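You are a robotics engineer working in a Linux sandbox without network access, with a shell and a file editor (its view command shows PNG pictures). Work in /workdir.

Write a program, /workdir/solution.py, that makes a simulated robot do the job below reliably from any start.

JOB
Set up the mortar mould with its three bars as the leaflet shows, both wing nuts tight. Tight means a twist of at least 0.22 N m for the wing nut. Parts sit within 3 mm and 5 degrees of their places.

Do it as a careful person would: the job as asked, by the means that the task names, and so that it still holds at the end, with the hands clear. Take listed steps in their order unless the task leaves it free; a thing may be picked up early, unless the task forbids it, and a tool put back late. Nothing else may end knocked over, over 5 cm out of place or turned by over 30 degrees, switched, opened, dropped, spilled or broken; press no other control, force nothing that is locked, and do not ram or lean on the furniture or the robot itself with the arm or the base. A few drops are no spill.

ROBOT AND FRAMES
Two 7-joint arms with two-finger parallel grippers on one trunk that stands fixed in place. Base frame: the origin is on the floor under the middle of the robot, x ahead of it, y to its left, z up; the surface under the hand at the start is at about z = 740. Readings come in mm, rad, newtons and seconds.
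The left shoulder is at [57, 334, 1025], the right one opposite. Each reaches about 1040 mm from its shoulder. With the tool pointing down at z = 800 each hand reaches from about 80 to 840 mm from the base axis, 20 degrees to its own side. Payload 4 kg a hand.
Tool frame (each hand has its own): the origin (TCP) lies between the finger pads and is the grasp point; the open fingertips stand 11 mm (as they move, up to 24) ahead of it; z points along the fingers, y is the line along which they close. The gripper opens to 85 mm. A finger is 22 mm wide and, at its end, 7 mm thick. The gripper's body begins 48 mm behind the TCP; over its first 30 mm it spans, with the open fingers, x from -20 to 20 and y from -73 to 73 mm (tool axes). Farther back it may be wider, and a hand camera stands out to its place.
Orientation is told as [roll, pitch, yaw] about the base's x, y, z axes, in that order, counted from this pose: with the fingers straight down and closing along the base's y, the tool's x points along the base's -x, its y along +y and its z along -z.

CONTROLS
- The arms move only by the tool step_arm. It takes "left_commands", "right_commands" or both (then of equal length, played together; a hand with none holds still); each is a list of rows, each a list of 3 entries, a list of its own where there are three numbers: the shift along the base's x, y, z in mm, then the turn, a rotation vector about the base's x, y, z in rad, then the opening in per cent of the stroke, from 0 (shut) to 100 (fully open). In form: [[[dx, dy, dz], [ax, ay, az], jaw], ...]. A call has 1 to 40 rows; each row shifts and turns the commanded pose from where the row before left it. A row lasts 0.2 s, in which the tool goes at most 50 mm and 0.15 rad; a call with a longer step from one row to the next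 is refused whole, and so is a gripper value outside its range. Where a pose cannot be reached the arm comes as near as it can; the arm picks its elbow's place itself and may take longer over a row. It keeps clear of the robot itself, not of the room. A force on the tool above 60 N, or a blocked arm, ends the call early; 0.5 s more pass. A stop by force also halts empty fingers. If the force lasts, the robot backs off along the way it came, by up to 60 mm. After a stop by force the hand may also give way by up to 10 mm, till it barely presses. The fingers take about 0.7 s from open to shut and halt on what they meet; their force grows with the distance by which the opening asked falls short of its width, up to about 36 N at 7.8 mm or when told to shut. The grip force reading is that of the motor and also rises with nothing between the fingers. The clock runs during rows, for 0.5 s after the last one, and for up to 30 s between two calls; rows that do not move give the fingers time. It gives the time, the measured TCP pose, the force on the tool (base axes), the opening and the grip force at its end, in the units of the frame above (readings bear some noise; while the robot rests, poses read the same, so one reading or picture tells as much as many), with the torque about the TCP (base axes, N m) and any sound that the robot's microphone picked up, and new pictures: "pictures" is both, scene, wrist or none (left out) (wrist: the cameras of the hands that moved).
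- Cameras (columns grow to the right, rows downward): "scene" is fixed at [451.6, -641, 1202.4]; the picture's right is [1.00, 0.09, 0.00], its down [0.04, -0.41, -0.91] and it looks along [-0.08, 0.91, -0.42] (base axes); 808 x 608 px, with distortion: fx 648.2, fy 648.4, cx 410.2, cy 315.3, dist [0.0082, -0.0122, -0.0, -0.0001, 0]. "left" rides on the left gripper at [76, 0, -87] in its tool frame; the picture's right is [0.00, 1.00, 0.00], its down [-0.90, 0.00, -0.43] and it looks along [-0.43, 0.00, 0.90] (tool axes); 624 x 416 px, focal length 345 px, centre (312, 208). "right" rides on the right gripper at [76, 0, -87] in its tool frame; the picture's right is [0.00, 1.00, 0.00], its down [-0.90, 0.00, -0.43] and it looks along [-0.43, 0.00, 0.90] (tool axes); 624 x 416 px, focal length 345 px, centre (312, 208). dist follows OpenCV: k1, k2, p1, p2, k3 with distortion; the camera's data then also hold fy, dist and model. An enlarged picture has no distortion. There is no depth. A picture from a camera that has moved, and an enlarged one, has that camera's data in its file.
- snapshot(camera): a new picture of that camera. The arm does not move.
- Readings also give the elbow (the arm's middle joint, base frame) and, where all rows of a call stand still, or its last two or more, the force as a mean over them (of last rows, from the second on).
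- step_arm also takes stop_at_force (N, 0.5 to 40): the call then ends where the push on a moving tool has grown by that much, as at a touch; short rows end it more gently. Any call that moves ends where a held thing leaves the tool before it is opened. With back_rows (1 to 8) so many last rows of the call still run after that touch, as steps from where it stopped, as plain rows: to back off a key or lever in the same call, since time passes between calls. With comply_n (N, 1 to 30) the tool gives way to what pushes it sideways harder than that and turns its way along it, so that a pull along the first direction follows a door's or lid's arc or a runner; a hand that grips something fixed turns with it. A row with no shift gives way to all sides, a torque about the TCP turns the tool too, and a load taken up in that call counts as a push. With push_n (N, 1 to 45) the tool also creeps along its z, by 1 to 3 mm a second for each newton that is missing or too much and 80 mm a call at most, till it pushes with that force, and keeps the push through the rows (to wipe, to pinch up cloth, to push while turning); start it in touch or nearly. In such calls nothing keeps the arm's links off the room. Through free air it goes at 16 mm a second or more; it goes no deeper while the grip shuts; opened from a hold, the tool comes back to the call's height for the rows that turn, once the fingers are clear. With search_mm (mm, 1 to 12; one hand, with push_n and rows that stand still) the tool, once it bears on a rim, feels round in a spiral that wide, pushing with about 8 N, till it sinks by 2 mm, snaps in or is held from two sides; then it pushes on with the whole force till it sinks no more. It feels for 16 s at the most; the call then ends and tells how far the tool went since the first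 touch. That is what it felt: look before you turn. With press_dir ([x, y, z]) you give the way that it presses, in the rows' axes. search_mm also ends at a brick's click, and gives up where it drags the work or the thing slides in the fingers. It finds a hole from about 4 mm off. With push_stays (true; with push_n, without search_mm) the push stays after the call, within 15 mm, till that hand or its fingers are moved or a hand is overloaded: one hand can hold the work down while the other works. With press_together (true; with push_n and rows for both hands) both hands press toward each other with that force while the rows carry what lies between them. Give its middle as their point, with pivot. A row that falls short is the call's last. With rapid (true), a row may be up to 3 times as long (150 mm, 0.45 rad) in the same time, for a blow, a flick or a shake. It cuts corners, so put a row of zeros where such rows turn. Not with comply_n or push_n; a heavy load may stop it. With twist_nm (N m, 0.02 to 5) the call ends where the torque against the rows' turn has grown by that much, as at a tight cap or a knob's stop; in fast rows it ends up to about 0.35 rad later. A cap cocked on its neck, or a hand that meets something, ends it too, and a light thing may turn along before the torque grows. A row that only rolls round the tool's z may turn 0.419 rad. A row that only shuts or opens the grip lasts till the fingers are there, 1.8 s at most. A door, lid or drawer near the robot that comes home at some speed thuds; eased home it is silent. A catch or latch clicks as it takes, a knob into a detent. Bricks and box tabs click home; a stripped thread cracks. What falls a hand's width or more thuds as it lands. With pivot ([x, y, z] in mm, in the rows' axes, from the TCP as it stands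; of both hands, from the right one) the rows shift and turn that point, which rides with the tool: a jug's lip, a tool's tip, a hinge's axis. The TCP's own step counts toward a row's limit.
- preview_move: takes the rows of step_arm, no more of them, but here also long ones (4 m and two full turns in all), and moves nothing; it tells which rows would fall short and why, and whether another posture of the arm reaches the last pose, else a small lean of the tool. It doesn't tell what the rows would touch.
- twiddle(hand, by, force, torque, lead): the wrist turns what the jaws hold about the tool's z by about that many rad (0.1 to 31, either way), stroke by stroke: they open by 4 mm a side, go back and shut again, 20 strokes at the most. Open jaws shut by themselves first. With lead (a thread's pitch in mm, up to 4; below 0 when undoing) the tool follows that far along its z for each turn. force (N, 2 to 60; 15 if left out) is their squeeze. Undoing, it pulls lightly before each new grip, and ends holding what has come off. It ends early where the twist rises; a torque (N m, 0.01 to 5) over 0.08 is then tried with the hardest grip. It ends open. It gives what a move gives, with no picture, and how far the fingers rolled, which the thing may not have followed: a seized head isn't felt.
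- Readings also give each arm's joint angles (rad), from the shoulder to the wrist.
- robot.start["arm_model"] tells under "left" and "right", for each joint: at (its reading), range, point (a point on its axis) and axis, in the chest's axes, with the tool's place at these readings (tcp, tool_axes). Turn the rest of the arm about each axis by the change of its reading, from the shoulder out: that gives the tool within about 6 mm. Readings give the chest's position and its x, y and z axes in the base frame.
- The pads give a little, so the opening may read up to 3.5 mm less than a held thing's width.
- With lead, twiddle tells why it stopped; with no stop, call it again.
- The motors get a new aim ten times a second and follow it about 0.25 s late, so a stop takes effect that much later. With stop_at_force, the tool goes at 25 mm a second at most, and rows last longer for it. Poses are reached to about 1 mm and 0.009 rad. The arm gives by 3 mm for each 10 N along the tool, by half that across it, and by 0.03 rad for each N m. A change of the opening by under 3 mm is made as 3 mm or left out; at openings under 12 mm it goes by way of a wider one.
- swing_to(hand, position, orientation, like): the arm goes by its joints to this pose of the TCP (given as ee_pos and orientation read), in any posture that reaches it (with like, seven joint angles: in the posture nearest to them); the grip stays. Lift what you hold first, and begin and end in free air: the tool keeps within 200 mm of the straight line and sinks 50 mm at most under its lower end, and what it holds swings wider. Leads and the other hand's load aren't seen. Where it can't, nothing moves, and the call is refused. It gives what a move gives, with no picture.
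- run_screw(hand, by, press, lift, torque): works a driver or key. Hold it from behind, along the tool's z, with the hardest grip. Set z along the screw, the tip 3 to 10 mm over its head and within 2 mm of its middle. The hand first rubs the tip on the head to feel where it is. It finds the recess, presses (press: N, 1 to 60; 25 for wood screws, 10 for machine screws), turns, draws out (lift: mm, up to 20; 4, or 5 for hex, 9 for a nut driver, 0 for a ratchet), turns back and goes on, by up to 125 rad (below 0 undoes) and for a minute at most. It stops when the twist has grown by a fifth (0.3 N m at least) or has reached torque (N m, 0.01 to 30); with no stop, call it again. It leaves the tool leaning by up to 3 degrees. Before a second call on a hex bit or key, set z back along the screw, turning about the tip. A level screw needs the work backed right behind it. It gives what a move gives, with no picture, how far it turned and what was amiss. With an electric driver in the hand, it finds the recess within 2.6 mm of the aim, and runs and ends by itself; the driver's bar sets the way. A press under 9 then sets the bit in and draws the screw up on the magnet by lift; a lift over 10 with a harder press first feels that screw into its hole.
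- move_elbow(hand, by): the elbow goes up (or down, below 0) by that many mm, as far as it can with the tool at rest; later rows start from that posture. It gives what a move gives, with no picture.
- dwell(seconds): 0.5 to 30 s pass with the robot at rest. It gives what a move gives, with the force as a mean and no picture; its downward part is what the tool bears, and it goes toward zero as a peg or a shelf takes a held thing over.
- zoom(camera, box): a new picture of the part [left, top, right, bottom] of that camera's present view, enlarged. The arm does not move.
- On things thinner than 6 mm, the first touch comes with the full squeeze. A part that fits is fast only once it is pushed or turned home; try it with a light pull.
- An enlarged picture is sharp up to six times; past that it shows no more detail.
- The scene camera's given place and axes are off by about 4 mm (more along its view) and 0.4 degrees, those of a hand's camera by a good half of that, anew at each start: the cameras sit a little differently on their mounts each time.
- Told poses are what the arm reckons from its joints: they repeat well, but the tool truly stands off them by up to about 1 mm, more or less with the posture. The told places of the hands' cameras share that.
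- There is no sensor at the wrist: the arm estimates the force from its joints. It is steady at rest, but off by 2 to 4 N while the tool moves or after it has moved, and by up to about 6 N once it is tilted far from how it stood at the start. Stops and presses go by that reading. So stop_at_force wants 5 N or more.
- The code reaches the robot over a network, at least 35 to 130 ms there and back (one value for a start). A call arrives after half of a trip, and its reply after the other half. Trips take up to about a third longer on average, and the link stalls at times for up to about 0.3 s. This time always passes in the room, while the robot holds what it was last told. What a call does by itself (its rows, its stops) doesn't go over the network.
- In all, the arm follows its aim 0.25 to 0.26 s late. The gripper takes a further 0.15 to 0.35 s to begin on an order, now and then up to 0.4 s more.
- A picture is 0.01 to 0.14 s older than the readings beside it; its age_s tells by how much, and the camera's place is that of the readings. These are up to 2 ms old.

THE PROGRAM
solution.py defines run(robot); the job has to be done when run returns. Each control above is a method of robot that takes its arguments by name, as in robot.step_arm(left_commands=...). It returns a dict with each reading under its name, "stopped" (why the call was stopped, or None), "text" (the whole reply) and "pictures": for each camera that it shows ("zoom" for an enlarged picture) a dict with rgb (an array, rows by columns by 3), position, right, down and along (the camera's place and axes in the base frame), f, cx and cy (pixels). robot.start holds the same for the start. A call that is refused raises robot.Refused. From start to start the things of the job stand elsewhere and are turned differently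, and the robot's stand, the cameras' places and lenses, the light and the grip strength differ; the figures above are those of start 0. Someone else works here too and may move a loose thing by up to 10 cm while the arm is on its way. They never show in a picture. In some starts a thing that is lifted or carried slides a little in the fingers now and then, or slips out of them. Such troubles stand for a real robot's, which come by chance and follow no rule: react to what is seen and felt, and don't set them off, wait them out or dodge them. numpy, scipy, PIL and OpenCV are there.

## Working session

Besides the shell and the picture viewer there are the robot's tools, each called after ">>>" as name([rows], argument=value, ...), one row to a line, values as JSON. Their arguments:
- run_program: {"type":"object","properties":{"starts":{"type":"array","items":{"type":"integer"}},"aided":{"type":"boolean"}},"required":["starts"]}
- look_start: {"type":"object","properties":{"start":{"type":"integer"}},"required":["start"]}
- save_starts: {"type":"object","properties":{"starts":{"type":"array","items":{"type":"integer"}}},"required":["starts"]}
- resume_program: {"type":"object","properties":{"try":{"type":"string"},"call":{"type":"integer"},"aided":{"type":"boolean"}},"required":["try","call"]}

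Start 0 reads:
time: 0.0
left_ee_pos: [526.0, 319.5, 1044.0]
left_orientation: [0.0, -0.002, 0.0]
left_ft_force: [0.0, 0.0, 0.0]
left_moment: [0.0, 0.0, 0.0]
left_opening: 85.3
left_finger_force: 0.0
left_joint angles: [-0.653, 0.724, -1.349, 1.358, 0.703, 1.587, 2.529]
left_elbow: [271.9, 503.9, 1344.1]
right_ee_pos: [527.7, -130.8, 1019.6]
right_orientation: [0.0, -0.002, 0.0]
right_ft_force: [0.0, 0.0, 0.0]
right_moment: [0.0, 0.0, 0.0]
right_opening: 85.3
right_finger_force: 0.1
right_joint angles: [0.019, 0.59, -0.695, 1.267, 0.37, 1.408, 2.456]
right_elbow: [291.0, -332.9, 1377.0]
chest position: [-0.1, 0.1, 1024.8]
chest axes: [[1.0, -0.0004, 0.0], [0.0004, 1.0, 0.0], [0.0, 0.0, 1.0]]
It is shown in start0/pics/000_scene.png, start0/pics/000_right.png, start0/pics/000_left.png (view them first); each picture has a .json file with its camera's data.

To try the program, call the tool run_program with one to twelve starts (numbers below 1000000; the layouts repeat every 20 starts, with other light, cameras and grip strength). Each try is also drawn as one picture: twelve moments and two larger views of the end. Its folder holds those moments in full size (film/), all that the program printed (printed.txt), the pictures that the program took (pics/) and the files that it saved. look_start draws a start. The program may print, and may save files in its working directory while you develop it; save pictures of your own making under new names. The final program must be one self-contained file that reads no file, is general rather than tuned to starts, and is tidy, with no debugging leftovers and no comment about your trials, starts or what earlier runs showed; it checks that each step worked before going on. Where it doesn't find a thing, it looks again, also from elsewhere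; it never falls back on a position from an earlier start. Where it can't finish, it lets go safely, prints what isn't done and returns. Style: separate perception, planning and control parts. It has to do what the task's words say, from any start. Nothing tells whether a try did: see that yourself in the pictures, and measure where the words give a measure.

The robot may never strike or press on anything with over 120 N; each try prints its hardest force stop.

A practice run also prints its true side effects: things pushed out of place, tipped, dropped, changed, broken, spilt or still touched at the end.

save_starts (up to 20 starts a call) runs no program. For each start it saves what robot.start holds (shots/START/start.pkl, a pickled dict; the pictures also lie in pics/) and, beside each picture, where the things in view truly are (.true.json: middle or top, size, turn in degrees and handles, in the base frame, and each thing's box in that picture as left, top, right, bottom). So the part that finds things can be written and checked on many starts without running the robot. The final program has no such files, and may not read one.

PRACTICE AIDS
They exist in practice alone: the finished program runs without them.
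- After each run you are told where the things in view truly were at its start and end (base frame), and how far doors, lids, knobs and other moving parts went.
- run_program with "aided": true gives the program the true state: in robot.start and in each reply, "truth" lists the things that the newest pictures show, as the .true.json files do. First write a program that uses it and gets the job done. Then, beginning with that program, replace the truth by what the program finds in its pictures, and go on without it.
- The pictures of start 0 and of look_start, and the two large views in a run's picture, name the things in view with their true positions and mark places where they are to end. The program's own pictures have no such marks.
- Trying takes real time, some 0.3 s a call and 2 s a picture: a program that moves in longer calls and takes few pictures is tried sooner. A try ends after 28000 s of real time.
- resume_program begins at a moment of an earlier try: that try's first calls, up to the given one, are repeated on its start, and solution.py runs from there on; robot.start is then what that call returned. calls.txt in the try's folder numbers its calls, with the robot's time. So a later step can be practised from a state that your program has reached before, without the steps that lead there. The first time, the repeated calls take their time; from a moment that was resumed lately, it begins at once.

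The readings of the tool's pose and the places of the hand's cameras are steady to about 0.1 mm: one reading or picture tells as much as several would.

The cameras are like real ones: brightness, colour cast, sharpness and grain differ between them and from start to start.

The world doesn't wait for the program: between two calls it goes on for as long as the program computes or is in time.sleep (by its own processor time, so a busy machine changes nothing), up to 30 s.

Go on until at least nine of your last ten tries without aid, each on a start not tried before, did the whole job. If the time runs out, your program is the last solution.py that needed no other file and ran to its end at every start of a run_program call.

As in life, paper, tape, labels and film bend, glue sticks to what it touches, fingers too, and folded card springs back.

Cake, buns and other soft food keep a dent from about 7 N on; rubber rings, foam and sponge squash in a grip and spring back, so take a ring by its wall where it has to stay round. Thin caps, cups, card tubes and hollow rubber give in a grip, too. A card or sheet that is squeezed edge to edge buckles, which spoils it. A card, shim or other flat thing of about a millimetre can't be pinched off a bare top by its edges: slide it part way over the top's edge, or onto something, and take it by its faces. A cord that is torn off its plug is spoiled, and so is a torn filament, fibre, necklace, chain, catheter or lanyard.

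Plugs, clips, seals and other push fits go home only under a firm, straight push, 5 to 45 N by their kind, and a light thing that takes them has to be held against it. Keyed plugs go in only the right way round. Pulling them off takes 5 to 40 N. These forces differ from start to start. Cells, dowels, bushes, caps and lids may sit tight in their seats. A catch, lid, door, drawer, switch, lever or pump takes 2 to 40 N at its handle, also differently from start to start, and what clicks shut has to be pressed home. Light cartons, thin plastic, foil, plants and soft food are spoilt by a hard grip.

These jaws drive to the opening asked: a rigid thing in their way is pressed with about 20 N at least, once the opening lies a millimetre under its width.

```bash
cd /workdir; ls -laR . | head -50; for f in start0/pics/*.json; do echo $f; cat $f; echo; done; nproc; free -g; python3 -c "import numpy, scipy, cv2, PIL; print(numpy.__version__, scipy.__version__, cv2.__version__, PIL.__version__)"; python3 --version
```

```text
.:
total 16
drwxr-xr-x  4 agent agent 4096 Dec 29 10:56 .
drwxr-xr-x 22 root  root  4096 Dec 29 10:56 ..
drwxr-xr-x  2 agent agent 4096 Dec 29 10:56 pics
drwxr-xr-x  3 agent agent 4096 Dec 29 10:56 start0

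./pics:
total 8
drwxr-xr-x 2 agent agent 4096 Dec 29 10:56 .
drwxr-xr-x 4 agent agent 4096 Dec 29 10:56 ..

./start0:
total 12
drwxr-xr-x 3 agent agent 4096 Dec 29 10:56 .
drwxr-xr-x 4 agent agent 4096 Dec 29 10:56 ..
drwxr-xr-x 2 agent agent 4096 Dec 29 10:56 pics

./start0/pics:
total 1324
drwxr-xr-x 2 agent agent   4096 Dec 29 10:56 .
drwxr-xr-x 3 agent agent   4096 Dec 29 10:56 ..
-rw-r--r-- 1 agent agent    194 Jan  1  1970 000_left.json
-rw-r--r-- 1 agent agent 307396 Jan  1  1970 000_left.png
-rw-r--r-- 1 agent agent    194 Jan  1  1970 000_right.json
-rw-r--r-- 1 agent agent 318854 Jan  1  1970 000_right.png
-rw-r--r-- 1 agent agent    273 Jan  1  1970 000_scene.json
-rw-r--r-- 1 agent agent 701518 Jan  1  1970 000_scene.png
start0/pics/000_left.json
{"position": [450.1, 320.3, 1131.5], "right": [-0.0003, 1.0, -0.0024], "down": [0.9028, 0.0013, 0.4302], "along": [0.4302, -0.002, -0.9028], "f": 345.1, "cx": 312.0, "cy": 208.0, "age_s": 0.133}
start0/pics/000_right.json
{"position": [452.1, -129.6, 1106.0], "right": [0.001, 1.0, -0.002], "down": [0.9024, -0.0001, 0.4309], "along": [0.4309, -0.0022, -0.9024], "f": 345.1, "cx": 312.0, "cy": 208.0, "age_s": 0.125}
start0/pics/000_scene.json
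{"position": [451.6, -641.0, 1202.4], "right": [0.9958, 0.0911, 0.0], "down": [0.0379, -0.4137, -0.9096], "along": [-0.0829, 0.9058, -0.4155], "f": 648.2, "cx": 410.2, "cy": 315.3, "fy": 648.4, "dist": [0.0082, -0.0122, -0.0, -0.0001, 0], "model": "radial", "age_s": 0.134}
2
               total        used        free      shared  buff/cache   available
Mem:               3           0           3           0           0           3
Swap:              0           0           0
2.3.5 1.16.1 4.12.0 12.3.0
Python 3.13.15
```

View /workdir/start0/pics/000_scene.png

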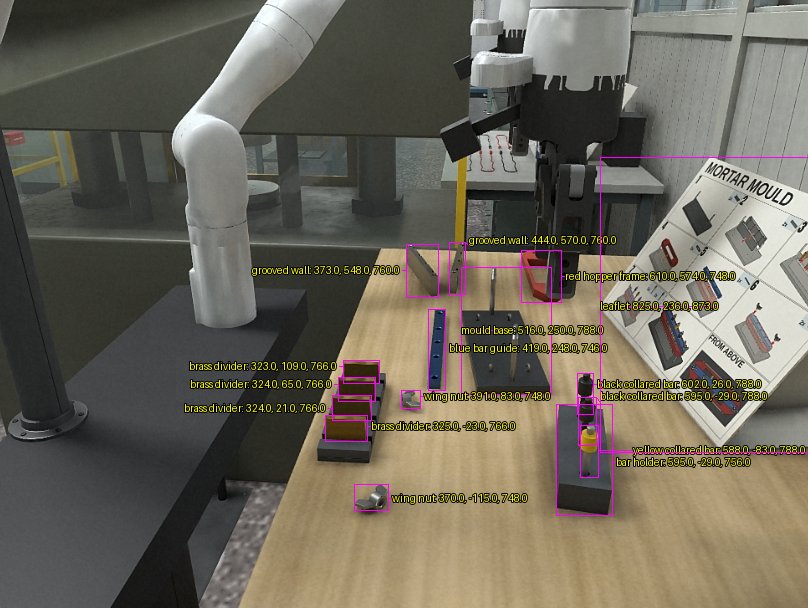

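View /workdir/start0/pics/000_right.png

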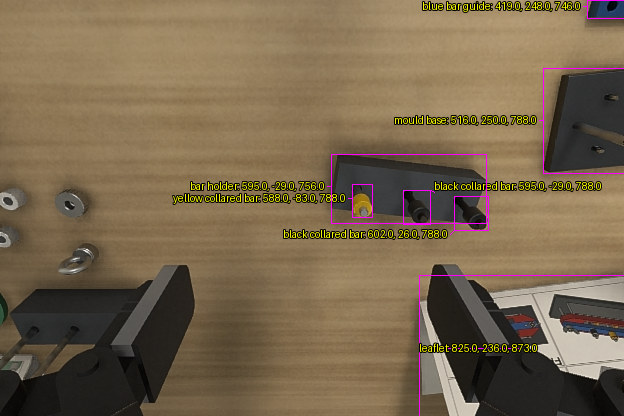

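View /workdir/start0/pics/000_left.png

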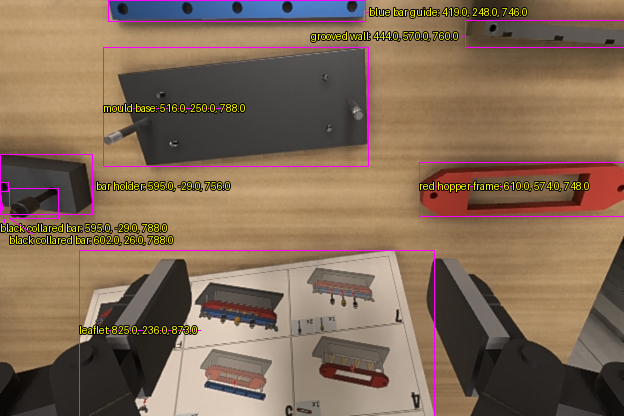

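>>> save_starts(starts=[0,1,2,3,4,5,6,7,8,9,10,11,12,13,14,15,16,17,18,19])

```text
shots/0: start.pkl, pics/000_scene.true.json, pics/000_right.true.json, pics/000_left.true.json
shots/1: start.pkl, pics/000_scene.true.json, pics/000_right.true.json, pics/000_left.true.json
shots/2: start.pkl, pics/000_scene.true.json, pics/000_right.true.json, pics/000_left.true.json
shots/3: start.pkl, pics/000_scene.true.json, pics/000_right.true.json, pics/000_left.true.json
shots/4: start.pkl, pics/000_scene.true.json, pics/000_right.true.json, pics/000_left.true.json
shots/5: start.pkl, pics/000_scene.true.json, pics/000_right.true.json, pics/000_left.true.json
shots/6: start.pkl, pics/000_scene.true.json, pics/000_right.true.json, pics/000_left.true.json
shots/7: start.pkl, pics/000_scene.true.json, pics/000_right.true.json, pics/000_left.true.json
shots/8: start.pkl, pics/000_scene.true.json, pics/000_right.true.json, pics/000_left.true.json
shots/9: start.pkl, pics/000_scene.true.json, pics/000_right.true.json, pics/000_left.true.json
shots/10: start.pkl, pics/000_scene.true.json, pics/000_right.true.json, pics/000_left.true.json
shots/11: start.pkl, pics/000_scene.true.json, pics/000_right.true.json, pics/000_left.true.json
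shots/12: start.pkl, pics/000_scene.true.json, pics/000_right.true.json, pics/000_left.true.json
shots/13: start.pkl, pics/000_scene.true.json, pics/000_right.true.json, pics/000_left.true.json
shots/14: start.pkl, pics/000_scene.true.json, pics/000_right.true.json, pics/000_left.true.json
shots/15: start.pkl, pics/000_scene.true.json, pics/000_right.true.json, pics/000_left.true.json
shots/16: start.pkl, pics/000_scene.true.json, pics/000_right.true.json, pics/000_left.true.json
shots/17: start.pkl, pics/000_scene.true.json, pics/000_right.true.json, pics/000_left.true.json
shots/18: start.pkl, pics/000_scene.true.json, pics/000_right.true.json, pics/000_left.true.json
shots/19: start.pkl, pics/000_scene.true.json, pics/000_right.true.json, pics/000_left.true.json
```

```bash
cd /workdir; cat > solution.py <<'EOF'
import numpy as np
def run(robot):
    s = robot.start
    print({k:(v if k not in('pictures',) else None) for k,v in s.items()})
    r = robot.zoom(camera="scene", box=[590,140,808,460])
    print(r['text'])
    print({k:v for k,v in r['pictures']['zoom'].items() if k!='rgb'}, r['pictures']['zoom']['rgb'].shape)
EOF
```

```text
(no output)
```

>>> run_program(starts=[0], aided=true)

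```text
start 0: the program ran to its end; ended at 0 s after 1 calls; force stops 0; side effects: none; picture: runs/002_start0/film.png
truly, at the start (base frame, mm): mould base middle [516.0, 250.0, 788.0], turned -84.0 degrees; grooved wall middle [373.0, 548.0, 760.0], turned -71.0 degrees; grooved wall middle [444.0, 570.0, 760.0], turned -94.0 degrees; brass divider middle [323.0, 109.0, 766.0], turned -89.0 degrees; brass divider middle [324.0, 65.0, 766.0], turned -89.0 degrees; brass divider middle [324.0, 21.0, 766.0], turned -89.0 degrees; brass divider middle [325.0, -23.0, 766.0], turned -89.0 degrees; red hopper frame middle [610.0, 574.0, 748.0], turned -88.0 degrees; blue bar guide middle [419.0, 248.0, 746.0], turned -90.0 degrees; black collared bar middle [595.0, -29.0, 788.0], turned -97.0 degrees; yellow collared bar middle [588.0, -83.0, 788.0], turned -97.0 degrees; black collared bar middle [602.0, 26.0, 788.0], turned -97.0 degrees; wing nut middle [391.0, 83.0, 748.0], turned 108.0 degrees; wing nut middle [370.0, -115.0, 748.0], turned -126.0 degrees; bar holder middle [595.0, -29.0, 756.0], turned -97.0 degrees; leaflet middle [825.0, 236.0, 873.0], turned -81.0 degrees
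truly, at the end (base frame, mm): mould base middle [516.0, 250.0, 788.0], turned -84.0 degrees; grooved wall middle [373.0, 548.0, 760.0], turned -71.0 degrees; grooved wall middle [444.0, 570.0, 760.0], turned -94.0 degrees; brass divider middle [323.0, 109.0, 766.0], turned -89.0 degrees; brass divider middle [324.0, 65.0, 766.0], turned -89.0 degrees; brass divider middle [324.0, 21.0, 766.0], turned -89.0 degrees; brass divider middle [325.0, -23.0, 766.0], turned -89.0 degrees; red hopper frame middle [610.0, 574.0, 748.0], turned -88.0 degrees; blue bar guide middle [419.0, 248.0, 746.0], turned -90.0 degrees; black collared bar middle [595.0, -29.0, 788.0], turned -97.0 degrees; yellow collared bar middle [588.0, -83.0, 788.0], turned -97.0 degrees; black collared bar middle [602.0, 26.0, 788.0], turned -97.0 degrees; wing nut middle [391.0, 83.0, 748.0], turned 108.0 degrees; wing nut middle [370.0, -115.0, 748.0], turned -126.0 degrees; bar holder middle [595.0, -29.0, 756.0], turned -97.0 degrees; leaflet middle [825.0, 236.0, 873.0], turned -81.0 degrees
, 17.0, 84.0], 'yaw': -97.0, 'tilt': 0, 'foot_top_z': [746.0, 830.0]}, {'name': 'wing nut', 'centre': [391.0, 83.0, 748.0], 'size': [40.0, 17.0, 21.0], 'yaw': 108.0, 'tilt': 90, 'foot_top_z': [740.0, 757.0]}, {'name': 'wing nut', 'centre': [370.0, -115.0, 748.0], 'size': [40.0, 17.0, 21.0], 'yaw': -126.0, 'tilt': 90, 'foot_top_z': [740.0, 757.0]}, {'name': 'bar holder', 'centre': [595.0, -29.0, 756.0], 'size': [154.0, 52.0, 32.0], 'yaw': -97.0, 'tilt': 0, 'foot_top_z': [740.0, 772.0]}, {'name': 'leaflet', 'centre': [825.0, 236.0, 873.0], 'size': [420.0, 193.0, 265.0], 'yaw': -81.0, 'tilt': 0, 'foot_top_z': [740.0, 1005.0]}], 'pictures': None, 'arm_model': {'left': {'at': [-0.6524, 0.72379, -1.34949, 1.35717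, 0.70319, 1.58685, 2.52846], 'range': [[-3.05433, 3.05433], [-2.19911, 2.19911], [-3.05433, 3.05433], [0.03491, 2.53073], [-3.05433, 3.05433], [-2.04204, 2.04204], [-3.05433, 3.05433]], 'point': [[60.0, 330.0, -128.4], [56.7, 334.3, 0.0], [163.6, 423.9, 157.6], [271.4, 504.5, 319.4], [439.1, 380.8, 327.0], [525.6, 319.8, 328.8], [525.7, 319.6, 161.4]], 'axis': [[0.0, 0.0, -1.0], [-0.6071, 0.7946, 0.0], [0.5262, 0.402, 0.7493], [0.4477, 0.6183, -0.646], [0.8181, -0.5748, 0.0168], [0.5749, 0.8182, 0.0006], [0.001, 0.0001, -1.0]], 'slides': [False, False, False, False, False, False, False], 'tcp': [525.9, 319.6, 19.3], 'tool_axes': [[-1.0, -0.0007, -0.001], [-0.0007, 1.0, 0.0001], [0.001, 0.0001, -1.0]]}, 'right': {'at': [0.01937, 0.58992, -0.69394, 1.26676, 0.36931, 1.40935, 2.4555], 'range': [[-3.05433, 3.05433], [-2.19911, 2.19911], [-3.05433, 3.05433], [0.03491, 2.53073], [-3.05433, 3.05433], [-2.04204, 2.04204], [-3.05433, 3.05433]], 'point': [[60.0, -330.0, -128.4], [60.1, -335.4, 0.0], [177.3, -339.5, 174.8], [290.8, -332.4, 351.9], [446.6, -197.3, 321.0], [527.4, -130.9, 304.1], [527.5, -130.7, 136.6]], 'axis': [[0.0, 0.0, 1.0], [-0.0193, 0.9998, 0.0], [-0.5563, -0.0107, -0.8309], [-0.5462, 0.7584, 0.3558], [-0.7641, -0.6251, 0.1593], [-0.6332, 0.774, -0.0005], [-0.0015, -0.0005, 1.0]], 'slides': [False, False, False, False, False, False, False], 'tcp': [527.8, -130.6, -5.4], 'tool_axes': [[-1.0, 0.0004, -0.0015], [0.0004, 1.0, 0.0005], [0.0015, 0.0005, -1.0]]}}}
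1.91 times; it has an f, cx and cy of its own
{'position': array([ 451.6, -641. , 1202.4]), 'right': array([0.9958, 0.0911, 0.    ]), 'down': array([ 0.0379, -0.4137, -0.9096]), 'along': array([-0.0829,  0.9058, -0.4155]), 'f': 1235.5, 'cx': 5.4, 'cy': 333.7, 'age_s': 0.128} (609, 808, 3)
```

```bash
cd /workdir; ls -R runs shots/0; cat runs/002_start0/printed.txt | head -c 6000; echo; cat shots/0/pics/000_scene.true.json
```

```text
runs:
002_start0

runs/002_start0:
calls.txt
film
film.png
pics
printed.txt
solution.py

runs/002_start0/film:
00_0s.png
01_0s.png
02_0s.png
03_0s.png
04_0s.png
05_0s.png
06_0s.png
07_0s.png
08_0s.png
09_0s.png
10_0s.png
11_0s.png

runs/002_start0/pics:
000_left.json
000_left.png
000_right.json
000_right.png
000_scene.json
000_scene.png
001_zoom.json
001_zoom.png

shots/0:
pics
start.pkl

shots/0/pics:
000_left.json
000_left.png
000_left.true.json
000_right.json
000_right.png
000_right.true.json
000_scene.json
000_scene.png
000_scene.true.json
{'stopped': None, 'text': 'time: 0.0\nleft_ee_pos: [526.0, 319.5, 1044.0]\nleft_orientation: [0.0, -0.002, 0.0]\nleft_ft_force: [0.0, 0.0, 0.0]\nleft_moment: [0.0, 0.0, 0.0]\nleft_opening: 85.3\nleft_finger_force: 0.0\nleft_joint angles: [-0.653, 0.724, -1.349, 1.358, 0.703, 1.587, 2.529]\nleft_elbow: [271.9, 503.9, 1344.1]\nright_ee_pos: [527.7, -130.8, 1019.6]\nright_orientation: [0.0, -0.002, 0.0]\nright_ft_force: [0.0, 0.0, 0.0]\nright_moment: [0.0, 0.0, 0.0]\nright_opening: 85.3\nright_finger_force: 0.1\nright_joint angles: [0.019, 0.59, -0.695, 1.267, 0.37, 1.408, 2.456]\nright_elbow: [291.0, -332.9, 1377.0]\nchest position: [-0.1, 0.1, 1024.8]\nchest axes: [[1.0, -0.0004, 0.0], [0.0004, 1.0, 0.0], [0.0, 0.0, 1.0]]', 'time': 0.0, 'left_ee_pos': [526.0, 319.5, 1044.0], 'left_orientation': [0.0,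 -0.002, 0.0], 'left_ft_force': [0.0, 0.0, 0.0], 'left_moment': [0.0, 0.0, 0.0], 'left_opening': 85.3, 'left_finger_force': 0.0, 'left_joint angles': [-0.653, 0.724, -1.349, 1.358, 0.703, 1.587, 2.529], 'left_elbow': [271.9, 503.9, 1344.1], 'right_ee_pos': [527.7, -130.8, 1019.6], 'right_orientation': [0.0, -0.002, 0.0], 'right_ft_force': [0.0, 0.0, 0.0], 'right_moment': [0.0, 0.0, 0.0], 'right_opening': 85.3, 'right_finger_force': 0.1, 'right_joint angles': [0.019, 0.59, -0.695, 1.267, 0.37, 1.408, 2.456], 'right_elbow': [291.0, -332.9, 1377.0], 'chest position': [-0.1, 0.1, 1024.8], 'chest axes': [[1.0, -0.0004, 0.0], [0.0004, 1.0, 0.0], [0.0, 0.0, 1.0]], 'truth': [{'name': 'mould base', 'centre': [516.0, 250.0, 788.0], 'size': [256.0, 100.0, 96.0], 'yaw': -84.0, 'tilt': 0, 'foot_top_z': [740.0, 836.0]}, {'name': 'grooved wall', 'centre': [373.0, 548.0, 760.0], 'size': [188.0, 12.0, 40.0], 'yaw': -71.0, 'tilt': 0, 'foot_top_z': [740.0, 780.0]}, {'name': 'grooved wall', 'centre': [444.0, 570.0, 760.0], 'size': [188.0, 12.0, 40.0], 'yaw': -94.0, 'tilt': 0, 'foot_top_z': [740.0, 780.0]}, {'name': 'brass divider', 'centre': [323.0, 109.0, 766.0], 'size': [8.0, 47.0, 40.0], 'yaw': -89.0, 'tilt': 0, 'foot_top_z': [746.0, 786.0]}, {'name': 'brass divider', 'centre': [324.0, 65.0, 766.0], 'size': [8.0, 47.0, 40.0], 'yaw': -89.0, 'tilt': 0, 'foot_top_z': [746.0, 786.0]}, {'name': 'brass divider', 'centre': [324.0, 21.0, 766.0], 'size': [8.0, 47.0, 40.0], 'yaw': -89.0, 'tilt': 0, 'foot_top_z': [746.0, 786.0]}, {'name': 'brass divider', 'centre': [325.0, -23.0, 766.0], 'size': [8.0, 47.0, 40.0], 'yaw': -89.0, 'tilt': 0, 'foot_top_z': [746.0, 786.0]}, {'name': 'red hopper frame', 'centre': [610.0, 574.0, 748.0], 'size': [244.0, 56.0, 16.0], 'yaw': -88.0, 'tilt': 0, 'foot_top_z': [740.0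, 756.0]}, {'name': 'blue bar guide', 'centre': [419.0, 248.0, 746.0], 'size': [244.0, 18.0, 12.0], 'yaw': -90.0, 'tilt': 0, 'foot_top_z': [740.0, 752.0]}, {'name': 'black collared bar', 'centre': [595.0, -29.0, 788.0], 'size': [17.0, 17.0, 84.0], 'yaw': -97.0, 'tilt': 0, 'foot_top_z': [746.0, 830.0]}, {'name': 'yellow collared bar', 'centre': [588.0, -83.0, 788.0], 'size': [17.0, 17.0, 84.0], 'yaw': -97.0, 'tilt': 0, 'foot_top_z': [746.0, 830.0]}, {'name': 'black collared bar', 'centre': [602.0, 26.0, 788.0], 'size': [17.0, 17.0, 84.0], 'yaw': -97.0, 'tilt': 0, 'foot_top_z': [746.0, 830.0]}, {'name': 'wing nut', 'centre': [391.0, 83.0, 748.0], 'size': [40.0, 17.0, 21.0], 'yaw': 108.0, 'tilt': 90, 'foot_top_z': [740.0, 757.0]}, {'name': 'wing nut', 'centre': [370.0, -115.0, 748.0], 'size': [40.0, 17.0, 21.0], 'yaw': -126.0, 'tilt': 90, 'foot_top_z': [740.0, 757.0]}, {'name': 'bar holder', 'centre': [595.0, -29.0, 756.0], 'size': [154.0, 52.0, 32.0], 'yaw': -97.0, 'tilt': 0, 'foot_top_z': [740.0, 772.0]}, {'name': 'leaflet', 'centre': [825.0, 236.0, 873.0], 'size': [420.0, 193.0, 265.0], 'yaw': -81.0, 'tilt': 0, 'foot_top_z': [740.0, 1005.0]}], 'pictures': None, 'arm_model': {'left': {'at': [-0.6524, 0.72379, -1.34949, 1.35717, 0.70319, 1.58685, 2.52846], 'range': [[-3.05433, 3.05433], [-2.19911, 2.19911], [-3.05433, 3.05433], [0.03491, 2.53073], [-3.05433, 3.05433], [-2.04204, 2.04204], [-3.05433, 3.05433]], 'point': [[60.0, 330.0, -128.4], [56.7, 334.3, 0.0], [163.6, 423.9, 157.6], [271.4, 504.5, 319.4], [439.1, 380.8, 327.0], [525.6, 319.8, 328.8], [525.7, 319.6, 161.4]], 'axis': [[0.0, 0.0, -1.0], [-0.6071, 0.7946, 0.0], [0.5262, 0.402, 0.7493], [0.4477, 0.6183, -0.646], [0.8181, -0.5748, 0.0168], [0.5749, 0.8182, 0.0006], [0.001, 0.0001, -1.0]], 'slides': [False, False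, False, False, False, False, False], 'tcp': [525.9, 319.6, 19.3], 'tool_axes': [[-1.0, -0.0007, -0.001], [-0.0007, 1.0, 0.0001], [0.001, 0.0001, -1.0]]}, 'right': {'at': [0.01937, 0.58992, -0.69394, 1.26676, 0.36931, 1.40935, 2.4555], 'range': [[-3.05433, 3.05433], [-2.19911, 2.19911], [-3.05433, 3.05433], [0.03491, 2.53073], [-3.05433, 3.05433], [-2.04204, 2.04204], [-3.05433, 3.05433]], 'point': [[60.0, -330.0, -128.4], [60.1, -335.4, 0.0], [177.3, -339.5, 174.8], [290.8, -332.4, 351.9], [446.6, -197.3, 321.0], [527.4, -130.9, 304.1], [527.5, -130.7, 136.6]], 'axis': [[0.0, 0.0, 1.0], [-0.0193, 0.9998, 0.0], [-0.5563, -0.0107, -0.8309], [-0.5462, 0.7584, 0.3558], [-0.7641, -0.6251, 0.1593], [-0.6332, 0.774, -0.0005], [-0.0015, -0.0005, 1.0]], 'slides': [False, False, False, False, False, False, False], 'tcp': [527.8, -130.6, -5.4], 'tool_axes': [[-1.0, 0.0004, -0.0015], [0.0004, 1.0, 0.0005], [0.0015, 0.0005, -1.0]]}}}
1.91 times; it has an f, cx and cy of its own
{'position': array([ 451.6, -641. , 1202.4]), 'right': array([0.9958, 0.0911, 0.    ]), 'down': array([ 0.0379, -0.4137, -0.9096]), 'along': array([-0.0829,  0.9058, -0.4155]), 'f': 1235.5, 'cx': 5.4, 'cy': 333.7, 'age_s': 0.128} (609, 808, 3)

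{"time_s": 0.0, "things": [{"name": "mould base", "centre": [516.0, 250.0, 788.0], "size": [256.0, 100.0, 96.0], "yaw": -84.0, "tilt": 0, "foot_top_z": [740.0, 836.0], "box": [461, 267, 551, 394]}, {"name": "grooved wall", "centre": [373.0, 548.0, 760.0], "size": [188.0, 12.0, 40.0], "yaw": -71.0, "tilt": 0, "foot_top_z": [740.0, 780.0], "box": [406, 244, 438, 297]}, {"name": "grooved wall", "centre": [444.0, 570.0, 760.0], "size": [188.0, 12.0, 40.0], "yaw": -94.0, "tilt": 0, "foot_top_z": [740.0, 780.0], "box": [449, 242, 465, 294]}, {"name": "brass divider", "centre": [323.0, 109.0, 766.0], "size": [8.0, 47.0, 40.0], "yaw": -89.0, "tilt": 0, "foot_top_z": [746.0, 786.0], "box": [343, 360, 379, 383]}, {"name": "brass divider", "centre": [324.0, 65.0, 766.0], "size": [8.0, 47.0, 40.0], "yaw": -89.0, "tilt": 0, "foot_top_z": [746.0, 786.0], "box": [338, 377, 375, 401]}, {"name": "brass divider", "centre": [324.0, 21.0, 766.0], "size": [8.0, 47.0, 40.0], "yaw": -89.0, "tilt": 0, "foot_top_z": [746.0, 786.0], "box": [332, 395, 371, 420]}, {"name": "brass divider", "centre": [325.0, -23.0, 766.0], "size": [8.0, 47.0, 40.0], "yaw": -89.0, "tilt": 0, "foot_top_z": [746.0, 786.0], "box": [325, 415, 367, 441]}, {"name": "red hopper frame", "centre": [610.0, 574.0, 748.0], "size": [244.0, 56.0, 16.0], "yaw": -88.0, "tilt": 0, "foot_top_z": [740.0, 756.0], "box": [521, 250, 561, 302]}, {"name": "blue bar guide", "centre": [419.0, 248.0, 746.0], "size": [244.0, 18.0, 12.0], "yaw": -90.0, "tilt": 0, "foot_top_z": [740.0, 752.0], "box": [428, 309, 445, 390]}, {"name": "black collared bar", "centre": [595.0, -29.0, 788.0], "size": [17.0, 17.0, 84.0], "yaw": -97.0, "tilt": 0, "foot_top_z": [746.0, 830.0], "box": [578, 397, 596, 445]}, {"name": "yellow collared bar", "centre": [588.0,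 -83.0, 788.0], "size": [17.0, 17.0, 84.0], "yaw": -97.0, "tilt": 0, "foot_top_z": [746.0, 830.0], "box": [580, 425, 598, 477]}, {"name": "black collared bar", "centre": [602.0, 26.0, 788.0], "size": [17.0, 17.0, 84.0], "yaw": -97.0, "tilt": 0, "foot_top_z": [746.0, 830.0], "box": [577, 373, 593, 414]}, {"name": "wing nut", "centre": [391.0, 83.0, 748.0], "size": [40.0, 17.0, 21.0], "yaw": 108.0, "tilt": 90, "foot_top_z": [740.0, 757.0], "box": [401, 390, 420, 408]}, {"name": "wing nut", "centre": [370.0, -115.0, 748.0], "size": [40.0, 17.0, 21.0], "yaw": -126.0, "tilt": 90, "foot_top_z": [740.0, 757.0], "box": [354, 484, 388, 510]}, {"name": "bar holder", "centre": [595.0, -29.0, 756.0], "size": [154.0, 52.0, 32.0], "yaw": -97.0, "tilt": 0, "foot_top_z": [740.0, 772.0], "box": [556, 404, 612, 515]}, {"name": "leaflet", "centre": [825.0, 236.0, 873.0], "size": [420.0, 193.0, 265.0], "yaw": -81.0, "tilt": 0, "foot_top_z": [740.0, 1005.0], "box": [600, 157, 832, 452]}]}
```

View /workdir/runs/002_start0/pics/001_zoom.png

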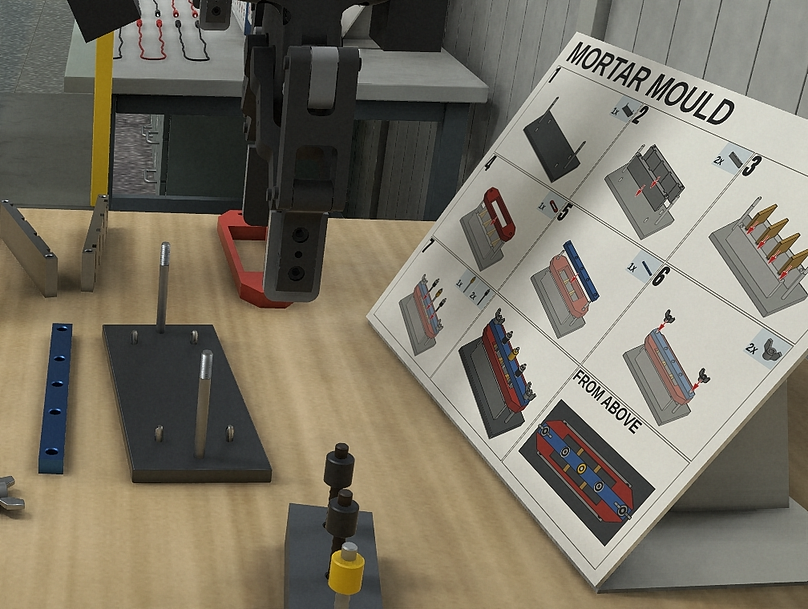

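View /workdir/runs/002_start0/film.png

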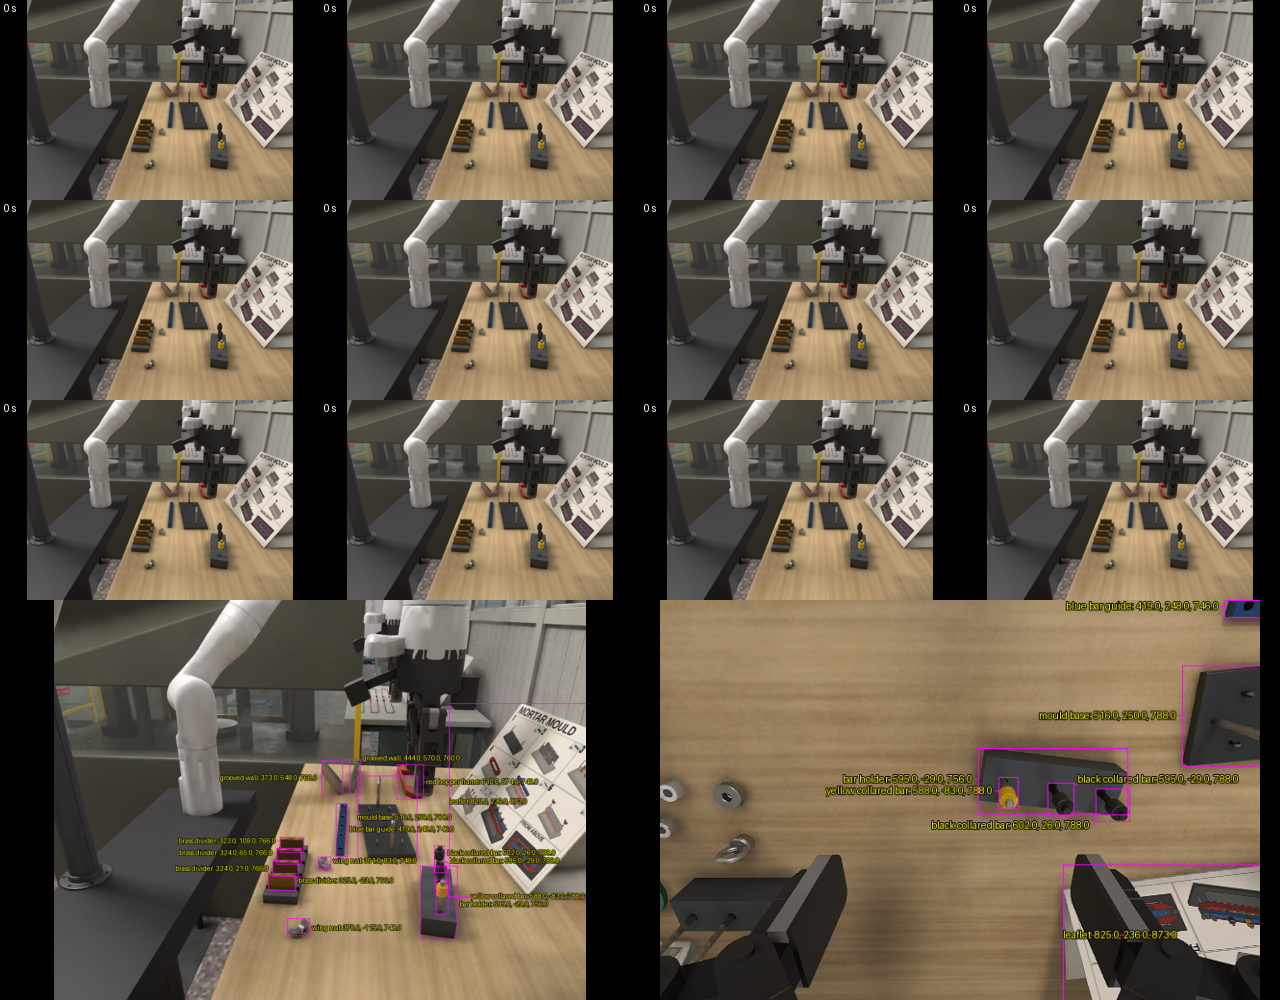

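```bash
cd /workdir; cat > summ.py <<'EOF'
import json,pickle,glob
for s in range(20):
    d=pickle.load(open(f'shots/{s}/start.pkl','rb'))
    th={}
    for c in('scene','left','right'):
        for t in json.load(open(f'shots/{s}/pics/000_{c}.true.json'))['things']:
            th[(t['name'],tuple(t['centre']))]=t
    print('== start',s,'L',d['left_ee_pos'],d['left_orientation'],'R',d['right_ee_pos'],d['right_orientation'],'chest',d['chest position'],'cam',d['pictures']['scene']['position'])
    print('   '+'; '.join(f"{t['name'].split()[-1] if 'bar' not in t['name'].split()[-1] else t['name'][:3]} {[int(x) for x in t['centre']]} y{int(t['yaw'])}"+(f" t{t['tilt']}" if t['tilt'] else '') for t in th.values()))
EOF
python3 summ.py
```

```text
== start 0 L [526.0, 319.5, 1044.0] [0.0, -0.002, 0.0] R [527.7, -130.8, 1019.6] [0.0, -0.002, 0.0] chest [-0.1, 0.1, 1024.8] cam [ 451.6 -641.  1202.4]
   base [516, 250, 788] y-84; wall [373, 548, 760] y-71; wall [444, 570, 760] y-94; divider [323, 109, 766] y-89; divider [324, 65, 766] y-89; divider [324, 21, 766] y-89; divider [325, -23, 766] y-89; frame [610, 574, 748] y-88; guide [419, 248, 746] y-90; bla [595, -29, 788] y-97; yel [588, -83, 788] y-97; bla [602, 26, 788] y-97; nut [391, 83, 748] y108 t90; nut [370, -115, 748] y-126 t90; holder [595, -29, 756] y-97; leaflet [825, 236, 873] y-81
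== start 1 L [376.0, 18.8, 1121.1] [0.0, -0.002, -0.002] R [459.6, -290.0, 1101.6] [0.0, 0.0, -0.002] chest [-0.1, -0.2, 1024.9] cam [ 1.1000e+00 -7.5060e+02  1.2136e+03]
   base [537, 61, 788] y-90; wall [449, 318, 760] y-29; wall [337, 364, 760] y92; divider [395, -122, 766] y-75; divider [406, -165, 766] y-75; divider [418, -207, 766] y-75; divider [429, -250, 766] y-75; frame [609, 395, 748] y-105; guide [384, 98, 746] y-104; bla [546, -182, 788] y-60; yel [573, -229, 788] y-60; bla [518, -134, 788] y-60; nut [472, -331, 748] y-96 t90; nut [319, -84, 748] y-120 t90; holder [412, -186, 749] y-75; holder [546, -182, 756] y-60
== start 2 L [446.1, 110.4, 1067.6] [0.0, 0.002, 0.0] R [420.3, -186.6, 1088.8] [0.002, -0.002, -0.002] chest [-0.1, 0.0, 1024.9] cam [ 174.4 -765.  1094.9]
   base [501, 158, 788] y-119; wall [318, 484, 760] y-83; wall [389, 418, 760] y85; divider [359, -34, 766] y-61; divider [380, -73, 766] y-61; divider [401, -111, 766] y-61; divider [422, -150, 766] y-61; frame [486, 459, 748] y-105; guide [283, 174, 746] y-74; bla [566, -136, 788] y-86; yel [570, -191, 788] y-86; bla [562, -82, 788] y-86; nut [511, -265, 748] y17 t90; nut [307, -226, 748] y109 t90; holder [390, -92, 749] y-61; holder [566, -136, 756] y-86
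== start 3 L [424.7, 176.4, 1073.2] [0.0, 0.0, -0.002] R [467.4, -277.4, 1058.4] [0.0, -0.001, -0.002] chest [0.0, -0.1, 1024.8] cam [  53.1 -721.3 1073.2]
   base [500, 177, 788] y-74; wall [388, 91, 760] y93; wall [634, 410, 760] y38; divider [480, -83, 766] y-90; divider [480, -127, 766] y-90; divider [481, -171, 766] y-90; divider [481, -215, 766] y-90; frame [659, 163, 748] y-85; guide [567, -241, 746] y83; bla [675, -216, 788] y-108; yel [658, -268, 788] y-108; bla [691, -164, 788] y-108; nut [828, -190, 748] y-118 t90; nut [688, -15, 748] y-146 t90; holder [481, -149, 749] y-90; holder [675, -216, 756] y-108
== start 4 L [416.9, 193.5, 1091.4] [0.003, -0.002, -0.002] R [427.1, -168.3, 1106.7] [0.0, 0.0, 0.002] chest [-0.0, 0.1, 1024.8] cam [  31.3 -645.8 1190.5]
   base [577, 178, 788] y-63; wall [421, 542, 760] y64; wall [503, 437, 760] y-98; divider [381, 30, 766] y-87; divider [383, -14, 766] y-87; divider [384, -58, 766] y-87; divider [386, -102, 766] y-87; frame [644, 520, 748] y-92; guide [437, 304, 746] y-90; bla [674, -63, 788] y-98; yel [666, -118, 788] y-98; bla [681, -9, 788] y-98; nut [667, -228, 748] y-25 t90; nut [531, -26, 748] y81 t90; holder [384, -36, 749] y-87; holder [674, -63, 756] y-98
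== start 5 L [411.1, 204.7, 1095.7] [0.002, -0.002, -0.003] R [496.6, -220.9, 1025.0] [0.001, -0.002, -0.002] chest [0.1, 0.0, 1024.8] cam [  -2.7 -632.2 1129.3]
   base [518, 193, 788] y86; wall [375, 190, 760] y-94; wall [417, 455, 760] y-89; divider [451, -1, 766] y-89; divider [452, -45, 766] y-89; divider [452, -89, 766] y-89; divider [453, -133, 766] y-89; frame [518, 467, 748] y104; guide [317, 359, 746] y94; bla [545, -39, 788] y-105; yel [530, -92, 788] y-105; bla [560, 14, 788] y-105; nut [279, -218, 748] y-94 t90; nut [370, 13, 748] y-53 t90; holder [452, -67, 749] y-89; holder [545, -39, 756] y-105
== start 6 L [453.4, 77.3, 1113.0] [0.0, -0.001, 0.0] R [435.5, -325.9, 1113.3] [0.0, -0.002, -0.002] chest [-0.0, 0.1, 1024.8] cam [   7.1 -724.4 1217. ]
   base [548, 31, 788] y-88; wall [380, 110, 760] y62; wall [475, 412, 760] y94; divider [429, -210, 766] y-109; divider [415, -251, 766] y-109; divider [400, -293, 766] y-109; divider [386, -334, 766] y-109; frame [605, 354, 748] y-91; guide [465, -10, 746] y-90; bla [594, -220, 788] y-104; yel [581, -274, 788] y-104; bla [607, -167, 788] y-104; nut [669, -208, 748] y-98 t90; nut [655, 9, 748] y36 t90; holder [407, -272, 749] y-109; holder [594, -220, 756] y-104
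== start 7 L [444.8, 115.3, 1049.2] [-0.002, 0.0, -0.002] R [457.6, -293.1, 1093.1] [-0.002, 0.002, -0.003] chest [0.1, 0.0, 1024.7] cam [-131.5 -660.8 1137. ]
   base [453, 48, 788] y177; wall [671, 489, 760] y172; wall [512, 390, 760] y-94; divider [382, -84, 766] y-69; divider [397, -125, 766] y-69; divider [413, -166, 766] y-69; divider [429, -207, 766] y-69; frame [616, 323, 748] y-93; guide [440, 246, 746] y106; bla [566, -121, 788] y-76; yel [579, -175, 788] y-76; bla [553, -68, 788] y-76; nut [620, -240, 748] y73 t90; nut [622, 6, 748] y26 t90; holder [405, -145, 749] y-69; holder [566, -121, 756] y-76
== start 8 L [435.2, 149.7, 1099.9] [-0.002, 0.0, 0.002] R [465.5, -281.2, 1038.9] [0.002, -0.002, 0.0] chest [0.0, -0.2, 1024.8] cam [   69.7 -1008.3  1471.4]
   base [623, 96, 788] y-71; wall [421, 417, 760] y95; wall [468, 322, 760] y-96; divider [427, -117, 766] y-82; divider [434, -160, 766] y-82; divider [440, -204, 766] y-82; divider [446, -247, 766] y-82; frame [731, 407, 748] y-163; guide [438, 79, 746] y-84; bla [655, -186, 788] y-92; yel [652, -241, 788] y-92; bla [657, -131, 788] y-92; nut [369, 113, 748] y-133 t90; nut [519, -137, 748] y7 t90; holder [437, -182, 749] y-82; holder [655, -186, 756] y-92
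== start 9 L [488.5, 237.5, 1070.7] [0.0, 0.0, 0.0] R [432.8, -155.3, 1062.8] [0.0, 0.0, 0.0] chest [-0.2, -0.0, 1024.8] cam [ 385.  -757.4 1301.2]
   base [454, 136, 788] y-116; wall [404, 391, 760] y-97; wall [475, 432, 760] y-94; divider [326, -54, 766] y-70; divider [341, -96, 766] y-70; divider [356, -137, 766] y-70; divider [371, -178, 766] y-70; frame [641, 488, 748] y-163; guide [304, 127, 746] y-88; bla [628, -65, 788] y-83; yel [635, -119, 788] y-83; bla [621, -10, 788] y-83; nut [455, -83, 748] y65 t90; nut [689, -194, 748] y-40 t90; holder [349, -116, 749] y-70; holder [628, -65, 756] y-83
== start 10 L [447.1, 111.0, 1093.2] [0.0, 0.0, 0.0] R [400.4, -227.0, 1115.7] [0.0, -0.002, -0.002] chest [0.0, 0.0, 1024.8] cam [   1.3 -690.2 1114.9]
   base [495, 144, 788] y175; wall [494, 256, 760] y-6; wall [452, 418, 760] y84; divider [496, -169, 766] y-98; divider [491, -212, 766] y-98; divider [485, -256, 766] y-98; divider [479, -300, 766] y-98; frame [586, 446, 748] y-116; guide [323, 250, 746] y94; bla [601, -82, 788] y-70; yel [620, -134, 788] y-70; bla [582, -30, 788] y-70; nut [472, -93, 748] y86 t90; nut [670, 149, 748] y-114 t90; holder [488, -234, 749] y-98; holder [601, -82, 756] y-70
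== start 11 L [433.7, 152.6, 1069.1] [0.002, 0.0, 0.0] R [494.5, -224.6, 1033.3] [0.002, 0.0, 0.0] chest [0.0, 0.0, 1024.9] cam [ 218.3 -673.1 1088.7]
   base [464, 177, 788] y-103; wall [326, 570, 760] y53; wall [419, 507, 760] y-84; divider [379, -44, 766] y-58; divider [402, -82, 766] y-58; divider [426, -119, 766] y-58; divider [449, -156, 766] y-58; frame [499, 470, 748] y96; guide [293, 313, 746] y65; bla [567, -79, 788] y-102; yel [555, -133, 788] y-102; bla [578, -25, 788] y-102; nut [274, 6, 748] y125 t90; nut [253, 84, 748] y-4 t90; holder [414, -100, 749] y-58; holder [567, -79, 756] y-102
== start 12 L [424.9, 175.3, 1079.2] [0.0, 0.0, 0.0] R [419.9, -187.0, 1107.6] [0.0, 0.0, 0.0] chest [0.1, 0.1, 1024.8] cam [ -45.6 -296.3 1645.2]
   base [473, 189, 788] y-101; wall [429, 547, 760] y69; wall [595, 246, 760] y77; divider [379, -34, 766] y-92; divider [377, -78, 766] y-92; divider [376, -122, 766] y-92; divider [375, -166, 766] y-92; frame [565, 533, 748] y112; guide [344, 167, 746] y-85; bla [622, -54, 788] y-76; yel [635, -108, 788] y-76; bla [610, -1, 788] y-76; nut [469, -118, 748] y90 t90; nut [490, -232, 748] y176 t90; holder [377, -100, 749] y-92; holder [622, -54, 756] y-76
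== start 13 L [439.5, 135.4, 1094.1] [0.0, 0.0, 0.0] R [435.9, -146.2, 1087.2] [-0.001, 0.002, 0.002] chest [-0.0, -0.0, 1025.0] cam [ 206.5 -687.1 1193.6]
   base [538, 211, 788] y-87; wall [385, 462, 760] y-122; wall [238, 330, 760] y-96; divider [363, -39, 766] y-74; divider [375, -81, 766] y-74; divider [387, -123, 766] y-74; divider [398, -166, 766] y-74; frame [521, 496, 748] y-76; guide [343, 155, 746] y117; bla [554, -20, 788] y-100; yel [545, -74, 788] y-100; bla [564, 34, 788] y-100; nut [474, -228, 748] y-30 t90; nut [746, -28, 748] y125 t90; holder [381, -102, 749] y-74; holder [554, -20, 756] y-100
== start 14 L [447.8, 105.2, 1042.1] [0.0, 0.0, 0.0] R [459.5, -290.2, 1099.2] [0.002, 0.0, -0.002] chest [0.0, 0.1, 1024.8] cam [ -49.2 -681.5 1158.8]
   base [504, 8, 788] y3; wall [462, 276, 760] y-102; wall [534, 314, 760] y96; divider [442, -149, 766] y-79; divider [451, -193, 766] y-79; divider [459, -236, 766] y-79; divider [467, -279, 766] y-79; frame [661, 284, 748] y-93; guide [361, 388, 746] y-97; bla [636, -156, 788] y-76; yel [649, -210, 788] y-76; bla [623, -103, 788] y-76; nut [348, -161, 748] y-110 t90; nut [654, -346, 748] y-80 t90; holder [455, -214, 749] y-79; holder [636, -156, 756] y-76
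== start 15 L [435.7, 148.2, 1055.4] [0.002, 0.0, 0.0] R [474.6, -264.9, 1027.1] [0.0, -0.002, -0.002] chest [0.1, 0.0, 1024.9] cam [  -6.8 -665.6 1085.2]
   base [557, 211, 788] y103; wall [382, 541, 760] y111; wall [459, 415, 760] y179; divider [469, -50, 766] y-73; divider [482, -92, 766] y-73; divider [495, -134, 766] y-73; divider [508, -176, 766] y-73; frame [585, 555, 748] y-143; guide [381, 122, 746] y-86; bla [622, -27, 788] y-91; yel [621, -82, 788] y-91; bla [624, 28, 788] y-91; nut [354, -211, 748] y106 t90; nut [595, -246, 748] y-114 t90; holder [488, -113, 749] y-73; nut [615, -455, 747] y-90
== start 16 L [464.0, 282.1, 1075.6] [0.0, 0.0, 0.0] R [431.7, -157.8, 1053.6] [0.002, 0.0, 0.0] chest [0.1, -0.1, 1024.7] cam [ 227.4 -664.9 1112.1]
   base [476, 211, 788] y-90; wall [558, 278, 760] y85; wall [542, 548, 760] y-47; divider [332, 18, 766] y-96; divider [327, -26, 766] y-96; divider [322, -70, 766] y-96; divider [317, -113, 766] y-96; frame [354, 502, 748] y124; guide [359, 201, 746] y-78; bla [464, -54, 788] y-73; yel [479, -107, 788] y-73; bla [448, -1, 788] y-73; nut [691, -32, 748] y-93 t90; nut [283, 101, 748] y90 t90; holder [464, -54, 756] y-73; holder [324, -48, 749] y-96
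== start 17 L [424.0, 177.7, 1090.5] [0.0, 0.0, 0.0] R [508.7, -191.7, 1046.3] [0.0, 0.0, -0.002] chest [0.1, -0.2, 1024.7] cam [ 429.7 -984.8 1356.4]
   base [631, 156, 788] y178; wall [425, 495, 760] y-92; wall [479, 360, 760] y-95; divider [580, 27, 766] y-90; divider [581, -17, 766] y-90; divider [581, -61, 766] y-90; divider [581, -105, 766] y-90; frame [705, 463, 748] y-79; guide [401, 86, 746] y-96; bla [693, -55, 788] y-113; yel [671, -106, 788] y-113; bla [715, -5, 788] y-113; nut [460, 62, 748] y171 t90; nut [450, -163, 748] y21 t90; holder [581, -39, 749] y-90; holder [693, -55, 756] y-113
== start 18 L [421.3, 184.5, 1099.5] [0.0, 0.0, 0.0] R [494.1, -228.5, 1057.7] [0.0, -0.004, -0.005] chest [0.1, -0.2, 1025.0] cam [ 273.3 -675.1 1220.3]
   base [506, 173, 788] y102; wall [436, 501, 760] y-119; wall [527, 459, 760] y-98; divider [529, -40, 766] y-95; divider [525, -84, 766] y-95; divider [521, -128, 766] y-95; divider [517, -171, 766] y-95; frame [671, 530, 748] y82; guide [371, 155, 746] y91; bla [619, -108, 788] y-92; yel [618, -163, 788] y-92; bla [621, -53, 788] y-92; nut [677, 87, 748] y-26 t90; nut [420, -14, 748] y174 t90; holder [523, -106, 749] y-95; holder [619, -108, 756] y-92
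== start 19 L [446.0, 111.6, 1072.5] [0.0, 0.0, 0.0] R [475.5, -262.7, 1056.0] [0.001, 0.0, -0.002] chest [-0.2, 0.1, 1024.7] cam [   47.5 -1099.9  1456.2]
   base [504, 95, 788] y78; wall [423, 358, 760] y-68; wall [322, 286, 760] y77; divider [360, -87, 766] y-88; divider [361, -131, 766] y-88; divider [363, -175, 766] y-88; divider [365, -219, 766] y-88; frame [647, 430, 748] y38; guide [381, 79, 746] y-91; bla [509, -221, 788] y-107; yel [493, -274, 788] y-107; bla [525, -168, 788] y-107; nut [607, -243, 748] y-116 t90; nut [418, -302, 748] y-105 t90; holder [509, -221, 756] y-107; holder [362, -153, 749] y-88
```

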